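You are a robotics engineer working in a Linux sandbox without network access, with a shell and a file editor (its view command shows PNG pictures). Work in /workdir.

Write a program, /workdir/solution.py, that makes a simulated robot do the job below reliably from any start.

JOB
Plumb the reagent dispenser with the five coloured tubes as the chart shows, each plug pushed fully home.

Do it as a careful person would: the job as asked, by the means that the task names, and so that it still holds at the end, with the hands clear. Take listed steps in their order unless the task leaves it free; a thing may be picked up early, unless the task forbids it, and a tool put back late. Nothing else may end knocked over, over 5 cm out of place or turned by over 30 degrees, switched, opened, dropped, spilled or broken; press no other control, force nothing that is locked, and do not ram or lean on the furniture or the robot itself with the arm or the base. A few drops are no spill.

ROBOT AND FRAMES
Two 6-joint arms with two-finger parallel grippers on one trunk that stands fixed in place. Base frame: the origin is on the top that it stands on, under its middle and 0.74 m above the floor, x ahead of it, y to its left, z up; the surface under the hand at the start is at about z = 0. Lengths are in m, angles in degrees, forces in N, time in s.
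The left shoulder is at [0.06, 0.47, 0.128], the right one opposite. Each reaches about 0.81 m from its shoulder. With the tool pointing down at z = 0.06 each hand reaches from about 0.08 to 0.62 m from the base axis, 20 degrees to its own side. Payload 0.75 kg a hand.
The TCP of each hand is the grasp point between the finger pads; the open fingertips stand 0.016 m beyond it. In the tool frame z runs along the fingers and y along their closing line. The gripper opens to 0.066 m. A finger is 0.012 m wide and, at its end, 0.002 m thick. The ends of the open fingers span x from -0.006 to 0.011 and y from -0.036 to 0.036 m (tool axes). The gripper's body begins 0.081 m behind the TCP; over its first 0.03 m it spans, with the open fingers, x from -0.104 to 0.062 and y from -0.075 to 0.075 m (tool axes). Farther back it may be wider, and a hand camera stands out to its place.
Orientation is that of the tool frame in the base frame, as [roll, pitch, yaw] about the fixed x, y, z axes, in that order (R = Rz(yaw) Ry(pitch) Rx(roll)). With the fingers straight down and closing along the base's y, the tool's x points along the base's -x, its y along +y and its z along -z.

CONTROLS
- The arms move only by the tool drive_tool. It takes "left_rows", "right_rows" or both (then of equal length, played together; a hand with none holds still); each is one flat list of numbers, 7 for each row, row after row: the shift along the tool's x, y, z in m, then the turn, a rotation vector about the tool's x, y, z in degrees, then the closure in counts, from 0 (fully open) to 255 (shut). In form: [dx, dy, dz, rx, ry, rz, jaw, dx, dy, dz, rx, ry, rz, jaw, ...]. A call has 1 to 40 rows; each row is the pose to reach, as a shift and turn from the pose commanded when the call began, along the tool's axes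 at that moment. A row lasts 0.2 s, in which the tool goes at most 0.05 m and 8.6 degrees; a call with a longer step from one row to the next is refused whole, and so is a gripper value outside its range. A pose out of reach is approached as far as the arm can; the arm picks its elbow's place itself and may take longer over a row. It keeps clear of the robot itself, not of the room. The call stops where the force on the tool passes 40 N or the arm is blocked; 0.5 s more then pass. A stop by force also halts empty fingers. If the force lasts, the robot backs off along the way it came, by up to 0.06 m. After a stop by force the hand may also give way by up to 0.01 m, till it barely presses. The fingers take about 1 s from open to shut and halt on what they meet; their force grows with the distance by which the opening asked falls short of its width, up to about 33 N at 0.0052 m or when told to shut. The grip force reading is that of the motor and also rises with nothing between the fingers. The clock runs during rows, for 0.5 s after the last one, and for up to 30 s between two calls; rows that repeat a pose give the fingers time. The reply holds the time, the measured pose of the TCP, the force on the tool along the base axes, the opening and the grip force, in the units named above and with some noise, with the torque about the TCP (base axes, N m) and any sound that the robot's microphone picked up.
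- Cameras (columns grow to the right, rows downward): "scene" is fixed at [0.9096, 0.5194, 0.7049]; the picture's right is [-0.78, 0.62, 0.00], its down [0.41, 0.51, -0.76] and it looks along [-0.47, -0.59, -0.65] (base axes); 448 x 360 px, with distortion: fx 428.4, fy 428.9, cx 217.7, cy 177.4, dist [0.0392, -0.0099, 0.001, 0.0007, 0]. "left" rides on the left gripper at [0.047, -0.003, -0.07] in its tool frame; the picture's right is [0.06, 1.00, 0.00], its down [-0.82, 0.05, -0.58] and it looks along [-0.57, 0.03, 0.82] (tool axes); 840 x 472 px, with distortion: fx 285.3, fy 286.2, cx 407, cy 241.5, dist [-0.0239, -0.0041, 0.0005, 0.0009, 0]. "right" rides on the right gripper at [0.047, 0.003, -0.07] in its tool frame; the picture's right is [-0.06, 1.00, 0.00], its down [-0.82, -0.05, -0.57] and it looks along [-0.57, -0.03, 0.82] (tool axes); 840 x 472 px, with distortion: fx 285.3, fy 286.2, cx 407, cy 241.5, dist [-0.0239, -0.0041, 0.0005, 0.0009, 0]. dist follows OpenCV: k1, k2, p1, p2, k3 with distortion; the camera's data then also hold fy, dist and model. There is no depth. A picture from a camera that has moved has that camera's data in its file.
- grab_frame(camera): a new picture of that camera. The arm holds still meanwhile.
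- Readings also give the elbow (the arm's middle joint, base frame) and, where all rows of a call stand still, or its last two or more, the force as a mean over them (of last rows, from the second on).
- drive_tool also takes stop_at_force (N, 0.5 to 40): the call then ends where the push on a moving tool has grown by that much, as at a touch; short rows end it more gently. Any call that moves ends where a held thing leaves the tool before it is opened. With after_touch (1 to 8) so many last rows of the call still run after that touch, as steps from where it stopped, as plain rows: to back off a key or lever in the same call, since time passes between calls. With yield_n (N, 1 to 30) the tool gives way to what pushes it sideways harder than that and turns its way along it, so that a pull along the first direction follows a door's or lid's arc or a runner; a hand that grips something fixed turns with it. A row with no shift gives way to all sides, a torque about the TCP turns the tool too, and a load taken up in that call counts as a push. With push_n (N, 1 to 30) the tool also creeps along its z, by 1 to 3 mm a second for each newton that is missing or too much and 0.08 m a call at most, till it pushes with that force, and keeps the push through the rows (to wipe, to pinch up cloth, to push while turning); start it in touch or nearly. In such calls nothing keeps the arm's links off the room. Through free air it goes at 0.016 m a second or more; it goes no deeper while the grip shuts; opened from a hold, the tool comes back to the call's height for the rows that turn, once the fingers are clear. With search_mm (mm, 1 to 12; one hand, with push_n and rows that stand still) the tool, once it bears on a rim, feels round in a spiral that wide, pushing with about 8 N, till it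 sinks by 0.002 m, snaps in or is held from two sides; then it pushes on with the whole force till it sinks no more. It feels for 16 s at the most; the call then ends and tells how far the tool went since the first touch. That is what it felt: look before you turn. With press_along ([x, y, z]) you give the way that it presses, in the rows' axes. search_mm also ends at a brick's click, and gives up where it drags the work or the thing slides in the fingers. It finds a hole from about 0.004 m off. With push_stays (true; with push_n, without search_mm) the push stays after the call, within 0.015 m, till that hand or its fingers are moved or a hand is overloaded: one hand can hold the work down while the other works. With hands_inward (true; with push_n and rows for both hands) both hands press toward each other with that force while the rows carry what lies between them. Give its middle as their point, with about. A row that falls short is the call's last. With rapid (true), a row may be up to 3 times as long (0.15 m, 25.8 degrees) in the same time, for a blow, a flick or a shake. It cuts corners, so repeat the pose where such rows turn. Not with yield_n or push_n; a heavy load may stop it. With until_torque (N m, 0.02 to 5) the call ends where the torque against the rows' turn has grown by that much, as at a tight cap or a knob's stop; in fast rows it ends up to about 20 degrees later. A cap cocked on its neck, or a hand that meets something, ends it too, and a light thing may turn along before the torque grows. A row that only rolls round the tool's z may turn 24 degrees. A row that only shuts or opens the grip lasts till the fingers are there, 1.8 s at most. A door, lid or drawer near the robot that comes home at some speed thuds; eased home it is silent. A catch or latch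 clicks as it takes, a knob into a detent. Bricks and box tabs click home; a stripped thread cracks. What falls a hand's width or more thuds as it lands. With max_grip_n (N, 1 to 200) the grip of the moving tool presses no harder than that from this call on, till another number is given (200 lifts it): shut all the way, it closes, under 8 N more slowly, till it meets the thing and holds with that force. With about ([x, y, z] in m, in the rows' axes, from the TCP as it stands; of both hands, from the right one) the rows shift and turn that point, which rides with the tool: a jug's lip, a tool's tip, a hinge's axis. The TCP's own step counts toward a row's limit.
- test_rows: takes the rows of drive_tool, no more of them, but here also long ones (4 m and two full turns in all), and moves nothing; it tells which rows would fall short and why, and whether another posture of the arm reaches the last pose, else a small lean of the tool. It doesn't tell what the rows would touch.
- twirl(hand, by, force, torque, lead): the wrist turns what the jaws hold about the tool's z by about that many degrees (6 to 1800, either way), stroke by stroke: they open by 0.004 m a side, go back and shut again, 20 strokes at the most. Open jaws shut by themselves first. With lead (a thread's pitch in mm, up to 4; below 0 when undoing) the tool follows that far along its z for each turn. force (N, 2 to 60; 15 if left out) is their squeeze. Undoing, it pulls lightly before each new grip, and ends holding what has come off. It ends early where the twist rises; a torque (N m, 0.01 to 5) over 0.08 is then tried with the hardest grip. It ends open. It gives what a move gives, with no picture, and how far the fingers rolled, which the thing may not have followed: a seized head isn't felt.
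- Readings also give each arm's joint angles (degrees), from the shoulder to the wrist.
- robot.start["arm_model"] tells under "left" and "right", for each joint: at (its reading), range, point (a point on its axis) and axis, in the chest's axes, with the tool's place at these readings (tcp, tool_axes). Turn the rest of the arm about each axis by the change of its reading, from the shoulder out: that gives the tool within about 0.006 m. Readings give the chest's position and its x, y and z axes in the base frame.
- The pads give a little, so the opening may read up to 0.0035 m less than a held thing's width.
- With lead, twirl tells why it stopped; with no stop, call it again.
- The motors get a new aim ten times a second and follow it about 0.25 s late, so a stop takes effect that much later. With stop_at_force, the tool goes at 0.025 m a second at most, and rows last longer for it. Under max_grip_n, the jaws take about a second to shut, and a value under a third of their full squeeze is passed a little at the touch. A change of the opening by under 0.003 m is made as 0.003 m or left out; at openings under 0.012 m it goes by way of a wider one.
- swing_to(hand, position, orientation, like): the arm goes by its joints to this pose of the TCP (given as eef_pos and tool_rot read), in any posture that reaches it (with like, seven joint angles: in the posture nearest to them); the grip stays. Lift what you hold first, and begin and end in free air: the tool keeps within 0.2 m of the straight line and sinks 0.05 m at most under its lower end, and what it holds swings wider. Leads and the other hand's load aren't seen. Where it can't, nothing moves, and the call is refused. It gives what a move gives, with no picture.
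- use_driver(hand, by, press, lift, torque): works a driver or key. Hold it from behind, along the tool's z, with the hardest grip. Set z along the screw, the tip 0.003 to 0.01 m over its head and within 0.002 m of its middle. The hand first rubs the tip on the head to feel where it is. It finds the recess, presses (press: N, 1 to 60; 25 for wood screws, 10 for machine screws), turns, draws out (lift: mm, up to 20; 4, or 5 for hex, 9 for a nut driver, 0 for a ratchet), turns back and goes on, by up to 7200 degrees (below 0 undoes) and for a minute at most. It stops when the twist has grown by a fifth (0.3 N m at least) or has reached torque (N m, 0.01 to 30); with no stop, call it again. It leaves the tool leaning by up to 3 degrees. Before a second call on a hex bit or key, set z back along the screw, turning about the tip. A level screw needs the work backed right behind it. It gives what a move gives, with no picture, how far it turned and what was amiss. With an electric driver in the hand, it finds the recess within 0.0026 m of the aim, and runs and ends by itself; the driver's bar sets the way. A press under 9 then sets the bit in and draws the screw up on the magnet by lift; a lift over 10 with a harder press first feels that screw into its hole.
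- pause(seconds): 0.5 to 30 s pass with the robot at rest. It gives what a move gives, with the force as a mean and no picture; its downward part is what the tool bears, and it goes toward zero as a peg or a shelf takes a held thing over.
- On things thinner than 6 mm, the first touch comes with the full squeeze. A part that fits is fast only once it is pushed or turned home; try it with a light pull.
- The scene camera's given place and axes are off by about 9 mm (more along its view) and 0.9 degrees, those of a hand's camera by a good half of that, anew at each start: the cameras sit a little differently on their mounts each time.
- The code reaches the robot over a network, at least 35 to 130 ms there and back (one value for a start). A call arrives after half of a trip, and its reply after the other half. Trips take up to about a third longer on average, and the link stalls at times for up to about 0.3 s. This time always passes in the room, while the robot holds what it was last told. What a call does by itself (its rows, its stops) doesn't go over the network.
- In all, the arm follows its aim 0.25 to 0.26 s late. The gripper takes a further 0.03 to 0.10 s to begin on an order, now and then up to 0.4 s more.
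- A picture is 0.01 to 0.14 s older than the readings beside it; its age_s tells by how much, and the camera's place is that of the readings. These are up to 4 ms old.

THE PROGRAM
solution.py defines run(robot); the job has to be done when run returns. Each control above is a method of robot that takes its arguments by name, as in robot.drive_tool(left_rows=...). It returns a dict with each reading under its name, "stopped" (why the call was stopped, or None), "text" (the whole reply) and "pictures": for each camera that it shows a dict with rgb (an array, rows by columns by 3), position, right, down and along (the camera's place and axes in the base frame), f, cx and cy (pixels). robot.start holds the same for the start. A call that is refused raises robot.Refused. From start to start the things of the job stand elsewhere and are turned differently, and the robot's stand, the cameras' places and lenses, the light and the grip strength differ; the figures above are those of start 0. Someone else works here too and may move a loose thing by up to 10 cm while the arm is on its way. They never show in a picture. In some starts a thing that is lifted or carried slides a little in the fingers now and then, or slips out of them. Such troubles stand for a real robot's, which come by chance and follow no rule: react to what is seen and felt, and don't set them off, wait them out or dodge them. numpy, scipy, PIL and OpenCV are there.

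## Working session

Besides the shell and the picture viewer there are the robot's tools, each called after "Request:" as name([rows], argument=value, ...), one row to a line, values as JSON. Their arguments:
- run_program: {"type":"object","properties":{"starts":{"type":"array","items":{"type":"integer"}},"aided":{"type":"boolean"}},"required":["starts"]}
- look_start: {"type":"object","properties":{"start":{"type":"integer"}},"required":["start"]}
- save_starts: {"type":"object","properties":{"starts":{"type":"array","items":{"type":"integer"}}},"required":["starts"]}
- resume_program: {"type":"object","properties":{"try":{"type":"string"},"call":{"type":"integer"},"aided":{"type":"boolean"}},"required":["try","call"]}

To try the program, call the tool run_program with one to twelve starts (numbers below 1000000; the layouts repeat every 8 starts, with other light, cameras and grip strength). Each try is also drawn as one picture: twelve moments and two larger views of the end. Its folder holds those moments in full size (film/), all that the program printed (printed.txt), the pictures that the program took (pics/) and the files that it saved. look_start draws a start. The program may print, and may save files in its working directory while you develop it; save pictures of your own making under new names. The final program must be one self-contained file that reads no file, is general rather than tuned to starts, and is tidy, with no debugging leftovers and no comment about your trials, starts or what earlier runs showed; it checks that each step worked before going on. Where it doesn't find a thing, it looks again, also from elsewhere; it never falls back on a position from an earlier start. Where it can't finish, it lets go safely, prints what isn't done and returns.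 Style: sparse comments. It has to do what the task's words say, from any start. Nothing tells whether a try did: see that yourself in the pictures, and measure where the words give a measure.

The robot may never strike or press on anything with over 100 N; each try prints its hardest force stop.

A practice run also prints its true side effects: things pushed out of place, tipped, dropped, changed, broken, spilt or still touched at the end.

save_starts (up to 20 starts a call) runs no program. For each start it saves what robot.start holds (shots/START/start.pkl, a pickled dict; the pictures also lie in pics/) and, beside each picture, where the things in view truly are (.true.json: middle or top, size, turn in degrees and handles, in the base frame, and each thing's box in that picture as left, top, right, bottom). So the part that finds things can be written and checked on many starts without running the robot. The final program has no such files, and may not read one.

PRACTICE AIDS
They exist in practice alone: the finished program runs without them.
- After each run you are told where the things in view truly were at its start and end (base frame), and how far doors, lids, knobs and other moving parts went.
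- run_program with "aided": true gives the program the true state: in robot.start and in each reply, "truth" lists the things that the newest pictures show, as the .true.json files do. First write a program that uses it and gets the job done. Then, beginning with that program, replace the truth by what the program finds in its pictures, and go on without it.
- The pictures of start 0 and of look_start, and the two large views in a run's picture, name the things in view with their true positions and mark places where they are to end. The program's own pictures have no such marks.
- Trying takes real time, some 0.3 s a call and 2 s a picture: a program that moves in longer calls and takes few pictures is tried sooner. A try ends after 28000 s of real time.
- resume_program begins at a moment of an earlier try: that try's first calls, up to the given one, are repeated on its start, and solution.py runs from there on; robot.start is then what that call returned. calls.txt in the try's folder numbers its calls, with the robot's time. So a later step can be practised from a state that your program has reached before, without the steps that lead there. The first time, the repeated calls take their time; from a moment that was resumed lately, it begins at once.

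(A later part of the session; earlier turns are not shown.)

```bash
cd /workdir; cat src/p3_vision.py
```

```text
# ---------------------------------------------------------------- pictures

HUES = {"red": (2, 10), "orange": (24, 10), "yellow": (46, 11), "green": (134, 28), "blue": (222, 8), "pump": (208, 10)}
WHITE, CHROMA, SHADE = "white", "chroma", "shade"


class Photo:
    """A picture's pixels, with the gains that even out its brightness and colour cast."""

    def __init__(self, rgb):
        self.pixels, self.gain = np.array(rgb, np.uint8), np.ones(3, np.float32)
        pixels = cv2.GaussianBlur(np.float32(self.pixels), (0, 0), 0.6)[::4, ::4].reshape(-1, 3)
        value = pixels.mean(1)
        grey = (value > 70) & (pixels.max(1) < 250) & (np.ptp(pixels, axis=1) < 0.25 * value)
        if grey.sum() > 200:
            self.gain /= np.median(pixels[grey] / value[grey, None], 0)
        self.gain /= max(np.percentile(value, 90), 120)


@functools.lru_cache(4)
def planes(photo):
    """The red, green and blue of a photo, and its hue."""
    rgb = cv2.GaussianBlur(photo.pixels * photo.gain, (0, 0), 0.6)
    return (*cv2.split(rgb), cv2.extractChannel(cv2.cvtColor(rgb, cv2.COLOR_RGB2HSV), 0))


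@functools.lru_cache(72)
def layer_of(photo, name):
    r, g, b, hue = planes(photo)
    least, most = np.minimum(np.minimum(r, g), b), np.maximum(np.maximum(r, g), b)
    if name in (WHITE, CHROMA):
        return least if name == WHITE else most - least
    if name == SHADE:
        return 0.7 * np.log(most + 0.1)
    middle, width = HUES[name.split()[0]]
    if name.endswith("tint"):
        return sum(plane * float(1.225 * np.cos(np.radians(middle - own))) for plane, own in ((r, 0), (g, 120), (b, 240)))
    off = 180 - np.abs(180 - np.abs(hue - middle))
    return np.clip(np.clip(2.5 - 2 * off / width, 0, 1) * (most - least) / (most + 0.08) / (0.4 if name == "pump" else 0.55), 0, 1.3)


class View:
    """One picture with its camera; `mask` is true where the robot's own fingers are in the way."""

    def __init__(self, picture):
        self.pose = Pose(picture["position"], orthonormal(np.array([picture[k] for k in ("right", "down", "along")]).T))
        self.focal = np.array([picture["f"], picture.get("fy", picture["f"])], float)
        self.centre = np.array([picture["cx"], picture["cy"]], float)
        self.dist = np.array(picture.get("dist", np.zeros(5)), float)
        self.photo = Photo(picture["rgb"])
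        self.mask = np.zeros(self.photo.pixels.shape[:2], bool)

    def at(self, pose):
        other = copy.copy(self)
        other.pose = pose
        return other

    def layer(self, name):
        return layer_of(self.photo, name)

    def gaps(self, colour):
        """For each pixel, how far it is to the nearest one of this colour."""
        return cv2.distanceTransform((self.layer(colour) < 0.35).astype(np.uint8), cv2.DIST_L2, 5)

    def depth(self, points):
        return self.pose.into(points)[..., 2]

    def project(self, points):
        """Pixels of the points; far outside the picture for those behind or beside the camera."""
        p = self.pose.into(points)
        xy = p[..., :2] / np.maximum(p[..., 2:], 1e-4)
        x, y = xy[..., 0], xy[..., 1]
        k1, k2, p1, p2, k3 = self.dist
        r = np.minimum(x * x + y * y, 4.0)
        radial = 1 + r * (k1 + r * (k2 + r * k3))
        near = r < 4
        uv = np.stack([x * radial + near * (2 * p1 * x * y + p2 * (r + 2 * x * x)),
                       y * radial + near * (p1 * (r + 2 * y * y) + 2 * p2 * x * y)], -1)
        return np.where(p[..., 2:] > 1e-3, uv * self.focal + self.centre, -1e4).clip(-1e4, 1e4)

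    def rays(self, uv):
        uv = np.asarray(uv, float)
        matrix = np.array([[self.focal[0], 0, self.centre[0]], [0, self.focal[1], self.centre[1]], [0, 0, 1]])
        xy = cv2.undistortPoints(uv.reshape(-1, 1, 2), matrix, self.dist).reshape(uv.shape)
        return unit(np.concatenate([xy, np.ones(xy.shape[:-1] + (1,))], -1)) @ self.pose.R.T

    def on_level(self, uv, z):
        rays = self.rays(uv)
        return self.pose.p + rays * (z - self.pose.p[2]) / np.minimum(rays[..., 2:], -1e-3)

    def shows(self, uv, margin=2):
        height, width = self.mask.shape
        u, v = np.round(uv[..., 0]).astype(int), np.round(uv[..., 1]).astype(int)
        inside = (u >= margin) & (u < width - margin) & (v >= margin) & (v < height - margin)
        return inside & ~self.mask[v.clip(0, height - 1), u.clip(0, width - 1)]

    def pixel_rates(self, points, normals, pivot):
        """How far the points move along their picture normals, per shift and turn about the pivot."""
        p = self.pose.into(points)
        n = normals * self.focal / p[:, 2:]
        pull = np.c_[n, -np.sum(n * p[:, :2], 1) / p[:, 2]] @ self.pose.R.T
        return np.c_[pull, np.cross(points - pivot, pull)]


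def sample(image, uv):
    flat = np.asarray(uv, np.float32).reshape(-1, 2)
    values = ndimage.map_coordinates(image, flat.T[::-1], order=1, mode="nearest")
    return values.reshape(np.shape(uv)[:-1])


class Edges:
    """Points on model outlines; `sign` tells whether the picture's `layer` rises (1), falls (-1) or does either (0) toward `inside`."""

    def __init__(self, points, tangents, inside, layer, sign, weight=1.0):
        self.points, self.tangents, self.layer, self.sign, self.weight = points, tangents, layer, sign, weight
        self.inside = np.broadcast_to(inside, points.shape)

    def only(self, keep):
        return Edges(self.points[keep], self.tangents[keep], self.inside[keep], self.layer, self.sign, self.weight)

    def placed(self, frame):
        return Edges(frame.out(self.points), self.tangents @ frame.R.T, frame.out(self.inside), self.layer, self.sign, self.weight)

    def measure(self, view, reach):
        """Points, outward picture normals, pixel offsets of the nearest good edge, and weights (0 where none)."""
        uv = view.project(self.points)
        along = unit(view.project(self.points + 1e-4 * self.tangents) - uv)
        normal = np.c_[along[:, 1], -along[:, 0]]
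        inward = view.project(self.points + 1e-4 * unit(self.inside - self.points)) - uv
        normal *= np.where(np.sum(normal * inward, 1) > 0, -1, 1)[:, None]
        keep = view.shows(uv, 3) & view.shows(uv + 3 * normal) & view.shows(uv - 3 * normal)
        points, uv, along, normal = self.points[keep], uv[keep], along[keep], normal[keep]
        if not len(points):
            return points, normal, np.zeros(0), np.zeros(0)
        steps = np.arange(-np.ceil(reach) - 2, np.ceil(reach) + 2.1, 0.5)
        line = uv[:, None] + steps[:, None] * normal[:, None]
        profile = sum(sample(view.layer(self.layer), line + t * along[:, None]) for t in (-1, 0, 1)) / 3
        slope, steps = profile[:, :-4] - profile[:, 4:], steps[2:-2]
        slope = self.sign * slope if self.sign else np.abs(slope)
        peak = (slope[:, 1:-1] >= slope[:, :-2]) & (slope[:, 1:-1] > slope[:, 2:])
        score = peak * slope[:, 1:-1].clip(0, 0.3) * np.exp(-0.5 * (steps[1:-1] / reach) ** 2)
        best, row = score.argmax(1) + 1, np.arange(len(points))
        before, top, after = (slope[row, best + k] for k in (-1, 0, 1))
        offset = steps[best] + 0.25 * ((before - after) / np.minimum(before - 2 * top + after, -1e-6)).clip(-1, 1)
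        weight = (score.max(1) > 0) * np.clip((top - 0.035) / 0.12, 0, 1)
        return points, normal, offset, weight * self.weight


def circle(centre, radius, count):
    out = level(np.arange(count) * 360 / count)
    return np.asarray(centre) + radius * out, np.cross(UP, out), out


def post_outline(post, eye, count, whole_top=False):
    top, tangents, out = circle(np.r_[post.xy, post.z[1]], post.radius, count)
    bottom = top - UP * np.ptp(post.z)
    facing = np.sum(out * (eye - top), 1) > 0
    use_top = whole_top | (facing != (eye[2] > post.z[1]))
    use_bottom = facing != (eye[2] < post.z[0])
    middle = np.r_[post.xy, post.z.mean()]
    points, directions = [top[use_top], bottom[use_bottom]], [tangents[use_top], tangents[use_bottom]]
    inside = [np.tile(np.r_[post.xy, post.z[1]] if whole_top else middle, (use_top.sum(), 1)), np.tile(middle, (use_bottom.sum(), 1))]
    away = eye - middle
    if norm(away[:2]) > 2 * post.radius and abs(away[2]) < 1.5 * norm(away[:2]):
        spread = np.degrees(np.arccos(post.radius / norm(away[:2])))
        sides = middle + post.radius * level(heading(away) + np.array([-spread, spread]))
        sides = (sides[:, None] + np.ptp(post.z) * np.array([-0.25, 0, 0.25])[:, None] * UP).reshape(-1, 3)
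        points, directions, inside = points + [sides], directions + [np.tile(UP, (6, 1))], inside + [np.tile(middle, (6, 1))]
    return np.vstack(points), np.vstack(directions), np.vstack(inside)


def box_outline(box, eye, spacing, lowest=0.012):
    ends = np.array([box.lo, box.hi])
    facing = np.array([eye < box.lo, eye > box.hi])
    points, tangents = [np.zeros((0, 3))], [np.zeros((0, 3))]
    for k, a, b in itertools.product(range(3), (0, 1), (0, 1)):
        i, j = (k + 1) % 3, (k + 2) % 3
        if facing[a, i] != facing[b, j]:
            line = np.zeros((max(int((box.hi[k] - box.lo[k]) / spacing), 2), 3))
            line[:, k] = np.linspace(box.lo[k] + 0.004, box.hi[k] - 0.004, len(line))
            line[:, i], line[:, j] = ends[a, i], ends[b, j]
            points.append(line[line[:, 2] > lowest])
            tangents.append(np.tile(np.eye(3)[k], (len(points[-1]), 1)))
    return np.vstack(points), np.vstack(tangents), ends.mean(0)


def dispenser_edges(eye, plugged=(), screens=()):
    """The outlines that an eye at this place in the dispenser's frame should see."""
    groups = [Edges(*box_outline(block, eye, 0.005), WHITE, -1, 0.5) for block in (VALVE, PUMP)]
    groups += [Edges(*post_outline(cap, eye, 28), CHROMA, 1, 0.4) for cap in CAPS]
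    for name, collar in zip(PORTS, COLLARS):
        top = np.r_[collar.xy, collar.z[1]]
        groups.append(Edges(*post_outline(collar, eye, 24, whole_top=True), WHITE, 1))
        if name not in plugged and eye[2] > top[2] + 0.1 * norm(eye - top):
            groups.append(Edges(*circle(top, BORE_RADIUS, 12)[:2], top, WHITE, -1))
    screens = DISPENSER[1:] + list(screens) + [Post((0, PORTS[port][0]), BODY_RADIUS, PORTS[port][1] + np.array([0, 0.025])) for port in plugged]
    return [g.only(~hidden_by(screens, eye, g.points)) for g in merged(groups)]


def merged(groups):
    kinds = {}
    for g in groups:
        kinds.setdefault((g.layer, g.sign, g.weight), []).append(g)
    return [Edges(*(np.vstack([getattr(g, k) for g in same]) for k in ("points", "tangents", "inside")), *kind)
            for kind, same in kinds.items()]


class Fit:
    """A fitted frame with its information matrix, the count and the share of its outline's points that were found,
    and how closely and clearly they match."""

    def __init__(self, frame, info, found, share, match):
        self.frame, self.info, self.found, self.share, self.match = frame, info, found, share, match

    def as_camera(self, pose):
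        """The same fit, as the pose that a camera truly has if the frame is taken to be in its place."""
        return Fit(self.frame.inverse() @ pose, self.info, self.found, self.share, self.match)


def fit_frame(views, outline, frame, pivot, prior, reaches, start=None):
    """Moves `frame` till its outline lies on the pictures' edges.

    `prior` is the information on a shift and a turn about `pivot` from `frame`; the search begins at `start`.
    """
    first = Pose(pivot).inverse() @ frame
    x = np.zeros(6) if start is None else Pose(pivot).step_to(start @ first.inverse())
    for reach in reaches:
        now = Pose(pivot).nudged(x) @ first
        rates, offsets, weights = [np.zeros((0, 6))], [np.zeros(0)], [np.zeros(0)]
        for view in views:
            for group in merged(outline(now.into(view.pose.p))):
                points, normals, offset, weight = group.placed(now).measure(view, reach)
                rates.append(view.pixel_rates(points, normals, pivot + x[:3]))
                offsets.append(offset)
                weights.append(weight)
        rates, offsets, weights = np.vstack(rates), np.concatenate(offsets), np.concatenate(weights)
        step = np.zeros(6)
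        for scale in (reach, reach / 2, reach / 3, reach / 3):
            w = weights / (1 + ((offsets - rates @ step) / scale) ** 2) ** 2
            info = rates.T * w @ rates
            step = np.linalg.solve(info + prior, rates.T * w @ offsets - prior @ x)
        x = np.r_[x[:3] + step[:3], turn_vector(turn(step[3:]) @ turn(x[3:]))]
    misses, count = np.abs(offsets - rates @ step), max(len(offsets), 1)
    found = int(np.sum((weights > 0.1) & (misses < 1.0)))
    return Fit(Pose(pivot).nudged(x) @ first, info, found, found / count, np.sum((weights / 0.4).clip(0, 1) * np.exp(-2 * misses ** 2)) / count)


def spread(metres, degrees):
    return np.diag(np.r_[np.broadcast_to(metres, 3), np.radians(np.broadcast_to(degrees, 3))] ** -2.0)


def dispenser_marks():
    """Surface points of the dispenser by what they look like."""
    marks = {colour: circle(np.r_[cap.xy, cap.z[1]], 0.016, 10)[0] for colour, cap in zip(("red", "yellow", "blue"), CAPS)}
    marks["collar"] = np.vstack([circle((0, y, z), 0.0065, 4)[0] for y, z in PORTS.values()])
    for name, block in (("dark", VALVE), ("pump", PUMP)):
        g = grid(x=(-0.023, -0.015), y=np.linspace(block.lo[1] + 0.006, block.hi[1] - 0.006, 6))
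        top = np.c_[g["x"], g["y"], np.full(len(g["x"]), block.hi[2])]
        ys = np.array([y for y, _ in PORTS.values() if block.lo[1] < y < block.hi[1]])
        between = [(0, y, block.hi[2]) for y in np.r_[ys - 0.016, ys + 0.016]]
        front = [(block.hi[0], y, 0.012) for y in g["y"][:6]]
        marks[name] = np.vstack([top, between, front])
    return marks


@functools.lru_cache(240)
def mark_map(photo, name, blur):
    """By how many percent each pixel speaks for a mark of this kind within about `blur` pixels."""
    white = layer_of(photo, WHITE)
    if name.endswith("ink"):
        made = np.max([layer_of(photo, colour) for colour in COLOURS if name in ("ink", f"{colour} ink")], 0).clip(0, 1)
        made = made * np.clip((cv2.blur(white, (25, 25)) - 0.2) / 0.15, 0, 1)
        made, blur = cv2.dilate(made, np.ones((int(1.5 * blur) | 1,) * 2)) + 0.3, blur / 2
    elif name == "collar":
        made = np.clip((white - 0.4) / 0.3, 0, 1)
    elif name == "dark":
        made = np.clip((0.55 - white - 2 * layer_of(photo, CHROMA)) / 0.15, 0, 1)
    else:
        made = layer_of(photo, name).clip(0, 1)
    return np.round(100 * cv2.GaussianBlur(made, (0, 0), blur) - 35).astype(np.int8)


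def mark_score(view, pixels, blur):
    """How well the marks match at these pixels (name: array of trials x marks x 2); unseen marks count as neutral."""
    total = 0
    for name, uv in pixels.items():
        image = mark_map(view.photo, name, blur)
        u, v = (np.round(uv[..., k]).astype(int).clip(0, image.shape[1 - k] - 1) for k in (0, 1))
        total = total + np.sum(view.shows(uv) * image[v, u], -1) / 100
    return total


def seen_marks(eye):
    return {name: points[~hidden_by(DISPENSER, eye, points)] for name, points in dispenser_marks().items()}


def search_frame(views, marks, start, stages):
    """The upright frame near `start` whose marks match the pictures best, and its score."""
    centre, score = np.array([*start.p[:2], heading(start.R[:, 0])]), 0
    for metres, steps, degrees, turns, blur in stages:
        g = grid(x=np.linspace(-metres, metres, steps), y=np.linspace(-metres, metres, steps), yaw=np.linspace(-degrees, degrees, turns))
        trials = centre + np.c_[g["x"], g["y"], g["yaw"]]
        shifts, back = trials[:, None] * [1, 1, 0], np.swapaxes(rz(trials[:, 2]), 1, 2)
        score = sum(mark_score(view, {k: view.project(shifts + p @ back) for k, p in marks(view.pose.p - centre * [1, 1, 0]).items()}, blur)
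                    for view in views)
        centre = trials[np.argmax(score)]
    return Pose(centre * [1, 1, 0], rz(centre[2])), score.max()


def find_dispenser(view):
    return search_frame([view], seen_marks, Pose((0.3, 0, 0)), ((0.3, 41, 36, 19, 4), (0.016, 9, 5, 11, 1.5)))


def on_chart(across, up):
    g = grid(across=across, up=up)
    return CHART_FACE.out(np.c_[0 * g["up"], g["across"], g["up"]])


def chart_marks(_):
    marks = {f"{colour} ink": on_chart(KEY_ACROSS + np.array([-0.011, 0, 0.011]), [up]) for colour, up in zip(COLOURS, KEY_UP)}
    marks["ink"] = on_chart(DOTS_ACROSS, [DOTS_UP, DOTS_UP + 0.012])
    return marks


def find_chart(views, start, metres):
    """The chart's frame, searched for within so many metres of `start`, and its score."""
    stages = ((metres, int(metres / 0.006) | 1, 36, 13, 4), (0.018, 10, 8, 9, 2.5), (0.005, 6, 2, 5, 1))
    return search_frame(views, chart_marks, start, stages)


def read_chart(views, frame):
    """The two ports of each colour, from the dots over the ports' names; None unless all dots are legible."""
    dots = frame.out(on_chart(DOTS_ACROSS, DOTS_UP + np.array([-0.002, 0.002, 0.01, 0.018]))).reshape(len(PORTS), -1, 3)
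    votes = np.zeros((len(PORTS), len(COLOURS)))
    for view in views:
        uv = view.project(dots)
        vivid = view.shows(uv) * ~hidden_by(DISPENSER, view.pose.p, dots) * np.clip(sample(view.layer(CHROMA), uv) / 0.1 - 1.5, 0, 1)
        votes += np.array([np.mean(vivid * sample(view.layer(colour), uv), 1) for colour in COLOURS]).T
    wanted = {colour: [port for port, vote in zip(PORTS, votes) if vote[k] > 0.12 + 0.6 * vote.sum()] for k, colour in enumerate(COLOURS)}
    return wanted if all(len(ports) == 2 for ports in wanted.values()) else None


def sight_dispenser(view, metres, degrees, plugged=()):
    """The camera's pose as the dispenser shows it, given how far off the view's own pose may be."""
    eye, start = view.pose.p, Pose()
    if degrees > 1.2:
        marks = seen_marks(eye)
        for reach, blur in ((2 * degrees + np.degrees(metres / 0.2), 4), (1.5, 2)):
            g = grid(a=np.linspace(-reach, reach, 13), b=np.linspace(-reach, reach, 13), c=np.linspace(-1, 1, 5) * min(reach, 5),
                     d=np.linspace(-1, 1, 3) * metres * blur / 4)
            turns = turn(np.radians(np.c_[g["a"], g["b"], g["c"]]) @ view.pose.R.T)
            shifts = g["d"][:, None] * view.pose.R[:, 2]
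            pixels = {k: view.project(eye + shifts[:, None] + (start.out(p) - eye) @ np.swapaxes(turns, 1, 2)) for k, p in marks.items()}
            best = np.argmax(mark_score(view, pixels, blur) - 0.01 * (g["a"] ** 2 + g["b"] ** 2 + g["c"] ** 2))
            start = Pose(eye + shifts[best], turns[best]) @ start.shifted(-eye)
    return fit_frame([view], lambda e: dispenser_edges(e, plugged), Pose(), eye, spread(metres, degrees), (8, 6, 4, 3, 2, 2), start).as_camera(view.pose)


def sight_port(view, port, plugged, screens):
    """The camera's pose as a nearby port and its surroundings show it."""
    def outline(radius):
        return lambda eye: [g.only(norm(g.points - mouth(port)) < radius) for g in dispenser_edges(eye, plugged, screens)]

    rough = fit_frame([view], outline(1.0), Pose(), view.pose.p, spread(0.002, 0.5), (10, 8, 5, 3, 2)).frame
    return fit_frame([view], outline(0.028), rough, rough.out(mouth(port)), spread(0.0005, 0.05), (3, 2, 2)).as_camera(view.pose)


def finger_outline(gap, sign, upper=1.0, lower=1.0):
    """A finger's silhouette for its hand's camera: upper edge, tip and lower edge, as three pairs of points."""
    top, bottom, outside = np.array([[0.00753, 0.00067, 0.0172], [-0.00271, 0.00067, 0.0172], [0.00753, 0.00208, 0.0172]])
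    lines = [(outside + upper * np.array([0.00815, 0.01931, -0.0422]), outside), (top, bottom),
             (bottom, bottom + lower * np.array([-0.01517, 0.00416, -0.0422]))]
    return (np.array(lines) + [0, gap / 2, 0]) * [1, sign, 1]


def finger_edges(gap):
    groups = []
    for sign in (-1, 1):
        for a, b in finger_outline(gap, sign):
            points = np.linspace(a, b, int(norm(b - a) / 0.0015) + 4)[2:-2]
            groups.append(Edges(points, np.tile(unit(b - a), (len(points), 1)), (0, sign * (gap / 2 + 0.003), 0), WHITE, -1))
    return groups


def sight_fingers(views, gap):
    """The camera's pose in the tool's frame, from views that stand at its given one."""
    eye = views[0].pose
    edges = merged(finger_edges(gap))[0]
    inward = 0.0015 * unit(np.cross(edges.tangents, edges.points - eye.p))
    inward *= np.sign(np.sum(inward * (edges.inside - edges.points), 1))[:, None]
    light = cv2.GaussianBlur(np.max([view.layer(WHITE) for view in views], 0).clip(0, 0.5), (0, 0), 2)
    g = grid(x=np.arange(-14, 15, 2), y=np.arange(-14, 15, 2), z=np.arange(-24, 25, 3))
    shifts = 0.001 * np.c_[g["x"], g["y"], g["z"]] @ eye.R.T
    outer, inner = (sample(light, views[0].project(edges.points + s * inward + shifts[:, None])) for s in (-1, 1))
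    start = Pose(shifts[np.argmax(np.sum(outer - 1.5 * inner, 1))])
    fit = fit_frame(views, lambda _: finger_edges(gap), Pose(), eye.p, spread(0.008, 0.5), (8, 5, 3, 2, 2), start)
    fit.info /= len(views)
    return fit.as_camera(eye)


def mask_fingers(view, mount, gap, margin):
    mask = np.zeros(view.mask.shape, np.uint8)
    for sign in (-1, 1):
        line = view.at(mount).project(finger_outline(gap, sign, 1.2, 2.0).reshape(-1, 3))
        far = line[0] + [sign * 1000, -100]
        cv2.fillPoly(mask, [np.round(np.vstack([far, line, [far[0], line[-1, 1]]])).astype(np.int32)], 1)
    view.mask = cv2.dilate(mask, cv2.getStructuringElement(cv2.MORPH_ELLIPSE, (2 * margin + 1,) * 2)) > 0
```

```bash
cd /workdir; cat src/p6_room.py src/p8_plan.py
```

```text
# ---------------------------------------------------------------- keeping clear

TABLE = Box((-2, 2), (-2, 2), (-1, 0))
HULL = Box((-0.045, 0.045), (-0.36, 0.284), (0, 0.16))
BEHIND = [Box((-0.06, 0), (-0.25, 0.36), (0, 0.305), CHART_FACE.shifted([-0.07, 0, 0]))]
CELL, CELL_COUNTS, FIRST_CELL = 0.006, (71, 141, 61), np.array([-0.21, -0.45, 0])
CELLS = FIRST_CELL + CELL * np.indices(CELL_COUNTS).reshape(3, -1).T
# Ways to leave or reach a pose: back along the fingers, up, and out toward the open table.
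DETOURS = ((0, 0, 0), (0, 0.05, 0), (0.06, 0.03, 0), (0, 0.1, 0), (0.06, 0.1, 0), (0, 0.16, 0), (0, 0.22, 0), (0, 0.03, 0.08), (0, 0.14, 0.08))


def in_sight(view, points, screens, reach=0.45):
    seen = view.shows(view.project(points), 4) & (norm(points - view.pose.p) < reach)
    seen[seen] = ~hidden_by(screens, view.pose.p, points[seen])
    return seen


class Thicket:
    """The cells in which the fitted tubes may be: all that they can reach, less those that pictures show to be empty."""

    def __init__(self):
        self.cells, self.field = {}, None

    def span(self, colour, ends, length):
        cells = CELLS[norm(CELLS - ends[0]) + norm(CELLS - ends[1]) < length]
        self.cells[colour], self.field = cells[distance_to(DISPENSER, cells) > 0.003], None

    def drop(self, colour):
        if self.cells.pop(colour, None) is not None:
            self.field = None

    def carve(self, view, screens):
        for colour, cells in self.cells.items():
            bare = sample(view.gaps(colour), view.project(cells)) > 2.5 + 0.7 * CELL * view.focal[0] / np.maximum(view.depth(cells), 0.02)
            self.cells[colour], self.field = cells[~(bare & in_sight(view, cells, screens))], None

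    def distance(self, points):
        if self.field is None:
            empty = np.ones(CELL_COUNTS, bool)
            for cells in self.cells.values():
                empty[tuple(np.round((cells - FIRST_CELL) / CELL).astype(int).T)] = False
            self.field = np.float32(empty if empty.all() else CELL * ndimage.distance_transform_edt(empty))
        index = (np.nan_to_num(points).reshape(-1, 3) - FIRST_CELL) / CELL
        return ndimage.map_coordinates(self.field, index.T, order=1, cval=1.0).reshape(np.shape(points)[:-1])


class Room:
    """What the arms have to keep clear of, in the dispenser's frame."""

    def __init__(self, arms):
        self.arms, self.chart, self.plugged, self.hanging = arms, BEHIND, {}, []
        self.thicket, self.random = Thicket(), np.random.default_rng(0)

    def other(self, arm):
        return self.arms[arm is self.arms[0]]

    @property
    def base(self):
        """The robot's base frame."""
        arm = max(self.arms, key=lambda a: len(a.sightings))
        return arm.chain.shoulder @ arm.nominal.shoulder.inverse()

    def solids(self, plugged=None):
        stems = [part for port in (self.plugged if plugged is None else plugged) for part in stem(port)]
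        return [Group(HULL, DISPENSER + stems), TABLE, MAST.placed(self.base)] + self.chart + self.hanging

    def screens(self):
        return DISPENSER + [part for port in self.plugged for part in stem(port)] + self.chart + [MAST.placed(self.base)]

    def on_bench(self, place):
        return (BENCH.distance(place) < 0) & (distance_to(DISPENSER[1:6], place) > 0.003) & (distance_to(CAPS + self.chart, place) > (0.006 if place[2] < 0.012 else 0.012))

    def spheres(self, arm, q, gap=None, tips=True):
        gap = arm.gap if gap is None else gap
        centres, radii = arm.chain.spheres(q, gap)
        if not tips:
            return centres, radii
        ends = [[0.0025, s * (gap / 2 + 0.003), 0.011] for s in (-1, 1)]
        if arm.held:
            ends += list(arm.held.frame.out([0.016 * UP, 0 * UP]))
        tool = arm.chain.tool(q)
        ends = tool.p[..., None, :] + np.array(ends) @ np.swapaxes(tool.R, -1, -2)
        return np.concatenate([centres, ends], -2), np.r_[radii, [0.007] * ends.shape[-2]]

    def free(self, arm, q, solids=None, **hand):
        """The least distance from the arm in these postures to the solids."""
        centres, radii = self.spheres(arm, q, **hand)
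        return (distance_to(self.solids() if solids is None else solids, centres) - radii).min(-1)

    def brush(self, arm, q, margin=0.008, **hand):
        """How deep each of the arm's spheres reaches into the fitted tubes; these give way, but may catch on it."""
        centres, radii = self.spheres(arm, q, **hand)
        return np.maximum(radii + margin - self.thicket.distance(centres), 0)

    def apart(self, arm, q, theirs=None, **hand):
        """The least distance between the arm in these postures and the other one, less a margin."""
        other = self.other(arm)
        (a, ra), (b, rb) = self.spheres(arm, q, **hand), self.spheres(other, other.q if theirs is None else theirs)
        squares = np.sum(a * a, -1)[..., None] + np.sum(b * b, -1)[..., None, :] - 2 * a @ np.swapaxes(b, -1, -2)
        return (np.sqrt(np.maximum(squares, 0)) - ra[:, None] - rb).min((-1, -2)) - 0.01

    def clearance(self, arm, q, **hand):
        return np.minimum(self.free(arm, q, **hand), self.apart(arm, q, **hand))

    def route(self, goals, margin=0.02, leeway=None, effort=400, most_drag=0.0005):
        """A clear path (rows x arms x joints) to the goals (arm: posture), or None; `leeway` must stay positive on it too."""
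        arms = list(goals)
        ends = np.array([[arm.q for arm in arms], list(goals.values())])
        solids = self.solids()

        def distances(path):
            between = self.apart(arms[0], path[:, 0], path[:, 1] if len(arms) > 1 else None)
            return np.stack([self.free(arm, path[:, k], solids) for k, arm in enumerate(arms)] + [between], 1)

        def beside(end, back, up, out):
            return np.array([arm.chain.solve(arm.chain.tool(q).back(back).shifted([out, 0, up])) for arm, q in zip(arms, ends[end])])

        def faults(corners):
            """How far the path falls short of being clear, and how far it drags the arms through the tubes."""
            if np.isnan(corners).any():
                return np.inf, np.inf
            path = dense(corners, 3.0)
            places = [arm.chain.tool(path[:, k]).p for k, arm in enumerate(arms)]
            gone = np.stack([norm(p[:, None] - p[[0, -1]]) for p in places], -1)
            gone = np.concatenate([gone, gone.max(-1, keepdims=True)], -1)
            spare = [distances(path) - np.minimum(margin, (at_ends - 0.003 + 0.2 * gone).min(1))]
            spare += [0.002 * (arm.chain.slack(path[:, k]) - min(arm.chain.slack(ends[:, k]).min(), 0) + 1) for k, arm in enumerate(arms)]
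            spare += [leeway(dict(zip(arms, np.swapaxes(path, 0, 1))))] if leeway else []
            depths = np.hstack([self.brush(arm, path[:, k], 0.012) for k, arm in enumerate(arms)])
            steps = np.hstack([norm(np.gradient(self.spheres(arm, path[:, k])[0], axis=0)) for k, arm in enumerate(arms)])
            drag, inside = np.sum(depths * steps), np.maximum(depths - 0.012, 0)
            spare += [10 * (most_drag + 0.05 * inside[[0, -1]].sum() - np.sum(inside * steps))]
            return sum(np.maximum(-part, 0).sum() for part in spare), drag and drag + 1e-6 * np.abs(np.diff(path, axis=0)).sum()

        at_ends, best, corners = distances(ends), (np.inf, np.inf), None
        if not at_ends[1].min() > -0.003:
            return None
        for a, b in sorted(itertools.product(DETOURS, repeat=2), key=np.sum):
            trial = np.array([ends[0], beside(0, a[0], a[1] / 3, a[2]), *np.linspace(beside(0, *a), beside(1, *b), 6),
                              beside(1, b[0], b[1] / 3, b[2]), ends[1]])
            trial = trial[np.r_[True, ~(np.abs(np.diff(trial, axis=0)).max((1, 2)) < 1e-6)]] if np.ptp(ends, axis=0).max() > 0.01 else trial
            if (found := faults(trial)) < best:
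                best, corners = found, trial
            if best == (0, 0):
                break
        for step in range(effort * (corners is not None)):
            if best == (0, 0) or (best[0] == 0 and step > 150):
                break
            bump = np.exp(-((np.arange(len(corners)) - self.random.uniform(1, len(corners) - 2)) / self.random.uniform(0.6, 3)) ** 2)
            bump[[0, -1]] = 0
            push = self.random.normal(size=ends[0].shape) * [1, 1, 1, 2, 2, 2] * self.random.uniform(1, 12)
            trial = corners + bump[:, None, None] * push * (self.random.random(push.shape) < 0.4)
            if (found := faults(trial)) < best:
                best, corners = found, trial
        return corners if best[0] == 0 else None

    def go(self, goals, pace=0.035, drags=(0.0005, 0.0015), **options):
        """Moves to the goals, brushing the fitted tubes no more than it has to."""
        for drag in drags:
            path = self.route(goals, most_drag=drag, **options)
            if path is not None:
                follow(list(goals), path, pace)
                return
        raise Trouble("no clear way for the arm")

    def viewpoints(self, arm, target, distances, steepness=(55, 90), headings=(0, 360), count=1500, near=None, rolls=180):
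        """Clear postures whose camera sees the target ahead of the fingers, the nearest to `near` or the present one first."""
        draw = self.random.uniform
        sight = (rz(draw(*headings, count)) @ ry(draw(*steepness, count)))[..., 0]
        x = unit(np.cross(np.cross(sight, level(heading(-sight) + draw(-rolls, rolls, count))), sight))
        R = np.stack([x, np.cross(sight, x), sight], -1) @ ry(12)
        eyes = target - sight * draw(*distances, count)[:, None]
        q = arm.chain.solve(Pose(eyes - apply(R, arm.mount.p), R))
        q = q[(arm.chain.slack(q) > 5) & ~hidden_by(DISPENSER, target + 0.004 * UP, eyes)][:600]
        q = q[(self.clearance(arm, q) > 0.03) & ~self.brush(arm, q, 0.015).any(-1)] if len(q) else q
        return q[np.argsort(norm((q - (arm.q if near is None else near)) * [2, 2, 2, 1, 1, 0.7]))]


# ---------------------------------------------------------------- choosing poses

PAD = np.array([0.0025, 0, 0.0125])
LEAN = 53.0
HOVER = 0.0145
OPEN = 0.029
HEADINGS = np.arange(0, 360, 5.0)


def grasp_pose(lean=LEAN, flip=0.0, yaw=0.0):
    """The tool in a plug's frame, leaning by so many degrees from the plug's axis toward its x."""
    R = rx(yaw) @ ry(-lean) @ rz(flip)
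    return Pose(-0.0015 * UP - R @ PAD, R)


def well_placed(grasp):
    """Whether the pads are on the plug's body, with the camera on the side of its nose."""
    pad = grasp.out(PAD)
    return grasp.R[1, 1] > 0.9 and -0.012 < pad[0] < 0.006 and -0.01 < pad[2] < 0.005


def finger_room(frame, others):
    """How far to the -y and the +y side of a plug the fingers should come down, so as to pass between it and the others."""
    near = [p[1] for other in others if abs((p := frame.into(other.frame.p))[2]) < 0.025 and abs(p[0]) < 0.012]
    return [max(min([OPEN / 2] + [abs(y) / 2 - 0.001 for y in near if y * sign > 0]), 0.0085) for sign in (-1, 1)]


class Planner:
    def __init__(self, room):
        self.room, self.arms = room, room.arms

    def ease(self, arm, tools, gap, solids=None):
        """How much room the arm has with the tool in these poses, in metres; nearness to a joint's limit counts as less."""
        q = arm.chain.solve(tools)
        ease = 0.002 * arm.chain.slack(q).clip(-10, 10)
        able = ease > 0
        if able.any():
            ease[able] = np.minimum(ease[able], self.room.free(arm, q[able], solids, gap=gap, tips=False))
        return ease

    def seat_ease(self, arm, port, grasp, solids):
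        """For each of HEADINGS, the room that the arm has while it pushes a plug into the port."""
        seats = seat_frame(port, HEADINGS) @ grasp
        return np.min([self.ease(arm, tools, 0.02, solids) for tools in (seats.shifted(-0.001 * UP), seats.shifted(0.04 * UP), seats.back(0.035))], 0)

    def brushing(self, arm, tools, gap):
        """What speaks against these poses of the tool, as they are among the fitted tubes."""
        q = arm.chain.solve(tools)
        return np.where(np.isnan(q).any(-1), 1.0, 100 * self.room.brush(arm, np.nan_to_num(q), gap=gap).sum(-1))

    def best_seat(self, arm, port, grasp, partner, near=None):
        """The plug's frame in the port that suits the arm best, and the room it then has; `partner` is the tube's other port."""
        seats = seat_frame(port, HEADINGS)
        ease = self.seat_ease(arm, port, grasp, self.room.solids(set(self.room.plugged) - {port} | {partner}))
        q = arm.chain.solve(seats @ grasp)
        cost = 6 * np.exp(-ease / 0.005) + np.exp(-arm.chain.slack(q) / 15) + 0.5 * level(HEADINGS) @ unit(mouth(partner) - mouth(port))
        tools = seats @ grasp
        cost += sum(self.brushing(arm, way, 0.02) for way in (tools, tools.shifted(0.04 * UP), tools.back(0.05), tools.back(0.1))) / 3
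        eyes = (tools @ arm.mount).p + HOVER * UP
        cost += 3 * hidden_by([stem(other)[0] for other in self.room.plugged if other != port], mouth(port), eyes)
        best = np.argmin(cost + np.nan_to_num(norm(q - (q if near is None else near))) / 200)
        return seats[best], ease[best]

    def seat_room(self, arm, grasp, port, partner):
        """The room that the arm has when it pushes a plug that is held like this into the port; below zero if it can't."""
        sound = 35 < angle(grasp.R[:, 2], UP) < 79 and well_placed(grasp)
        return self.best_seat(arm, port, grasp, partner)[1] if sound else -1.0

    def schedule(self, wanted, plugs, stacked):
        """Orders the tubes and shares out their ports so that the hands have most room: (colour, {arm: port}).

        Other things being equal, upper tubes go before lower ones and outer ones before inner ones.
        """
        bare = {(arm, port): self.seat_ease(arm, port, grasp_pose(), self.room.solids(())) for arm in self.arms for port in PORTS}
        beside = {(arm, port, other): self.seat_ease(arm, port, grasp_pose(), stem(other))
                  for arm, port in bare for other in PORTS if 0 < abs(PORTS[other][0] - PORTS[port][0]) < 0.12}

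        def cost(arm, port, taken, done):
            ease = np.min([bare[arm, port]] + [beside.get((arm, port, other), bare[arm, port]) for other in taken], 0).max()
            arches = sum(np.prod([PORTS[end][0] - PORTS[port][0] for end in wanted[colour]]) < 0 for colour in done)
            return 6 * np.exp(-ease / 0.003) + arches

        plans = {frozenset(): (0.0, [])}
        for count in range(len(COLOURS)):
            for done, (sum_so_far, steps) in [item for item in plans.items() if len(item[0]) == count]:
                taken = [port for colour in done for port in wanted[colour]]
                for colour, (a, b), flip in itertools.product(COLOURS, (self.arms, self.arms[::-1]), (1, -1)):
                    first, second = wanted[colour][::flip]
                    crossed = (a.side == "left") == (PORTS[first][0] < PORTS[second][0])
                    total = sum_so_far + cost(a, first, taken, done) + cost(b, second, taken + [first], done)
                    total += 0.5 * crossed + 2 * first.startswith("bottle") + 0.8 * sum(lower == colour and upper not in done for upper, lower in stacked)
                    total += 0.05 * count * max([0] + [abs(plug.frame.p[1]) for plug in plugs[colour]])
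                    if colour not in done and total < plans.get(done | {colour}, (np.inf,))[0]:
                        plans[done | {colour}] = (total, steps + [(colour, {a: first, b: second})])
        return plans[frozenset(COLOURS)][1]

    def grasps(self, arm, plug, others=(), cord=None, near=None):
        """The arm's ways to take the plug, the best first: cost, the plug's frame, and the tool in it."""
        if plug.lying:
            g = grid(lean=(LEAN, 47, 60, 70, 80, 90, 105, 120), flip=(0, 180), yaw=(0, -12, 12, -24, 24), roll=(0,))
        else:
            g = grid(lean=(LEAN, 47, 59, 65, 75, 90, 115), flip=(0, 180), yaw=(0,), roll=np.arange(0, 360, 10))
        frames = plug_frame(plug.frame.p, plug.axis) @ Pose(np.zeros((len(g["roll"]), 3)), rz(g["roll"]))
        # A hanging plug is taken deeper into the fingers, as it is hard to tell how far off it is.
        grasps = grasp_pose(g["lean"], g["flip"], g["yaw"]).shifted([-0.004 if cord else 0, 0, 0])
        tools = frames @ grasps
        ease = np.minimum(self.ease(arm, tools, 0.03), self.ease(arm, tools.back(0.05), 0.03))
        able = np.nonzero(ease > 0.001)[0]
        q = arm.chain.solve(tools[able])
        ease[able] = np.minimum(ease[able], self.room.apart(arm, q, gap=0.03))
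        cost = np.abs(g["lean"] - LEAN) / 10 + g["flip"] / 60 + np.abs(g["yaw"]) / 12 + 4 * np.exp(-ease / 0.005) + 30 * plug.clutter
        cost[able] += 2 * np.exp(-self.room.free(arm, q, others, gap=0.028).clip(0) / 0.003) + norm(q - (q if near is None else near)) / 100
        cost[able] += (self.brushing(arm, tools[able], 0.03) + self.brushing(arm, tools[able].back(0.05), 0.03)) / 2
        if cord and len(able):
            cost[able] += 6 * np.exp(-self.room.free(arm, q, [cord], gap=0.036).clip(-0.002) / 0.005)
        return [(cost[k], frames[k], grasps[k]) for k in np.argsort(cost) if ease[k] > 0.001]

    def grasps_for(self, arm, plug, port, partner, **scene):
        """Like `grasps`, with more cost for those that leave little or no room at the port."""
        ways, rooms = [], {}
        for cost, frame, grasp in self.grasps(arm, plug, **scene)[:40]:
            kind = round(angle(grasp.R[:, 2], UP) / 3), grasp.R[1, 1] > 0
            if kind not in rooms:
                rooms[kind] = self.seat_room(arm, grasp, port, partner)
            ways.append((cost + 3 * np.exp(-max(rooms[kind], 0) / 0.004), frame, grasp))
        return sorted(ways, key=lambda way: way[0])

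    def catch_costs(self, arm, place, near):
        """The tool's poses for taking a plug that hangs straight down at the place, and what speaks against each."""
        tools = plug_frame(place + 0 * level(HEADINGS), 0 * level(HEADINGS) - UP, level(HEADINGS)) @ grasp_pose()
        q = np.nan_to_num(arm.chain.solve(tools))
        cost = 6 * np.exp(-self.ease(arm, tools, 0.03).clip(-0.002) / 0.007) + norm(q - near).clip(0, 200) / 100
        cost += self.brushing(arm, tools, 0.03).clip(0, 20)
        return tools, ndimage.uniform_filter1d(cost, 5, mode="wrap")

    def hanging_holds(self, holder, rotations, offsets, middle, near, avoid):
        """Poses for the holder's tool with the places where the free plug then hangs, the best first.

        With the tool in one of the `rotations`, the free plug hangs at that one's offset from it. The other hand
        has to take it, in a posture like `near`; the tube is then to go to `middle`. Places like those in `avoid` come later.
        """
        catcher = self.room.other(holder)
        g = grid(x=(0.11, 0.14, 0.17), y=np.arange(-0.24, 0.25, 0.03), z=(0.07, 0.1, 0.13, 0.17))
        places = np.c_[g["x"], g["y"], g["z"]]
        catching = np.array([self.catch_costs(catcher, place, near)[1].min() for place in places])
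        catching += np.abs(g["y"] - middle[1]) / 0.15 + g["z"] / 0.2 + 0.3 * self.room.random.random(len(places))
        catching += 4 * np.exp(-self.room.thicket.distance(places[:, None] + np.arange(0, 0.2, 0.02)[:, None] * UP).min(1) / 0.025)
        catching += sum(np.exp(-norm(places - place) / 0.04) for place in avoid)
        holds, bending = [], 0.8 * (1 - (rotations @ holder.held.axis)[:, 2])
        for k in np.argsort(catching)[:60]:
            tools = Pose(places[k] - offsets, rotations)
            q = holder.chain.solve(tools)
            cost = 6 * np.exp(-holder.chain.slack(q).clip(-20) / 8) + np.nan_to_num(norm(q - holder.q)) / 200 + bending
            best = np.argsort(cost)[:40]
            best = best[(holder.chain.slack(q[best]) > 0) & (self.room.free(holder, q[best]) > 0.02)]
            holds += [(cost[j] + catching[k], tools[j], places[k]) for j in best[:1]]
        return [hold[1:] for hold in sorted(holds, key=lambda hold: hold[0])]

    def waiting_postures(self, arm, port, partner, busy, tether):
        """Where the arm may wait near its port, while the other one in the `busy` postures plugs in the tube's other end."""
        seat, _ = self.best_seat(arm, port, arm.grasp, partner, arm.q)
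        g = grid(x=np.arange(-0.12, 0.19, 0.03), y=np.arange(-0.15, 0.16, 0.03), z=(0.03, 0.06, 0.1, 0.14, 0.18), yaw=(0, -30, 30))
        shifts = np.c_[g["x"], g["y"], g["z"]]
        tools = Pose(seat.p + shifts, rz(g["yaw"]) @ seat.R) @ arm.grasp
        q = arm.chain.solve(tools)
        able = (self.ease(arm, tools, 0.015) > 0.015) & (norm(arm.tail(q) - seat_frame(partner, 0).out(TAIL)) < tether - 0.03)
        q, cost = q[able], (norm(shifts) / 0.05 + np.abs(g["yaw"]) / 60)[able]
        apart = np.min([self.room.apart(arm, q, theirs) for theirs in busy], 0)
        cost += 4 * np.exp(-apart / 0.01) + 2 * self.brushing(arm, tools[able], 0.015)
        return [q[k] for k in np.argsort(cost) if apart[k] > 0.005]

    def resting_poses(self, arm, takers, origin, stretch, litter):
        """Poses of the tool that lay its plug on the open table, the best first.

        One of the `takers`, if any, is to grip it well there. The tube comes from `origin`, and needs `stretch` of table;
        `litter` tells what lies around places.
        """
        yaws = np.arange(0, 360, 15)
        g = grid(x=(0.08, 0.1, 0.125), y=np.arange(-0.45, 0.43, 0.03), yaw=yaws)
        places = np.c_[g["x"], g["y"], np.full(len(g["x"]), BODY_FLAT)]
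        retakes, costs = plug_frame(places, level(g["yaw"])) @ grasp_pose(), []
        for taker in takers:
            ease = np.minimum(self.ease(taker, retakes, 0.03), self.ease(taker, retakes.back(0.05), 0.03))
            costs.append(12 * np.exp(-ease.clip(0) / 0.004) + self.brushing(taker, retakes, 0.03))
        cost = ndimage.uniform_filter1d(np.min(costs or [0 * g["x"]], 0).reshape(-1, len(yaws)), 3, mode="wrap").ravel()
        drawn = (places - origin) * [1, 1, 0]
        cost += (angle(drawn, level(g["yaw"])) / 45) ** 2 + np.maximum(stretch - norm(drawn), 0) / 0.05
        spots = places[::len(yaws)]
        curtains = np.linspace(origin * [1, 1, 0], spots, 12, axis=1)[:, :, None] + np.arange(0, 0.2, 0.03)[:, None] * UP
        cost += (30 * litter(spots) + 2 * np.exp(-self.room.thicket.distance(curtains).min((1, 2)) / 0.02)).repeat(len(yaws))
        options = []
        for dip, rise in ((0, 0.0025), (15, 0.005), (45, 0.012)):
            tools = plug_frame(places + rise * UP, (rz(g["yaw"]) @ ry(dip))[..., 0]) @ arm.grasp
            ease = np.minimum(self.ease(arm, tools, 0.03), self.ease(arm, tools.shifted(0.03 * UP), 0.03))
            able = np.nonzero(ease > 0.002)[0]
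            q = arm.chain.solve(tools[able])
            own = dip / 25 + 3 * np.exp(-ease[able] / 0.004) + norm(q - arm.q) / 150 + self.brushing(arm, tools[able], 0.03)
            options += [(total, tools[k]) for k, total, apart in zip(able, cost[able] + own, self.room.apart(arm, q)) if apart > 0.01]
        return [tool for _, tool in sorted(options, key=lambda option: option[0])]
```

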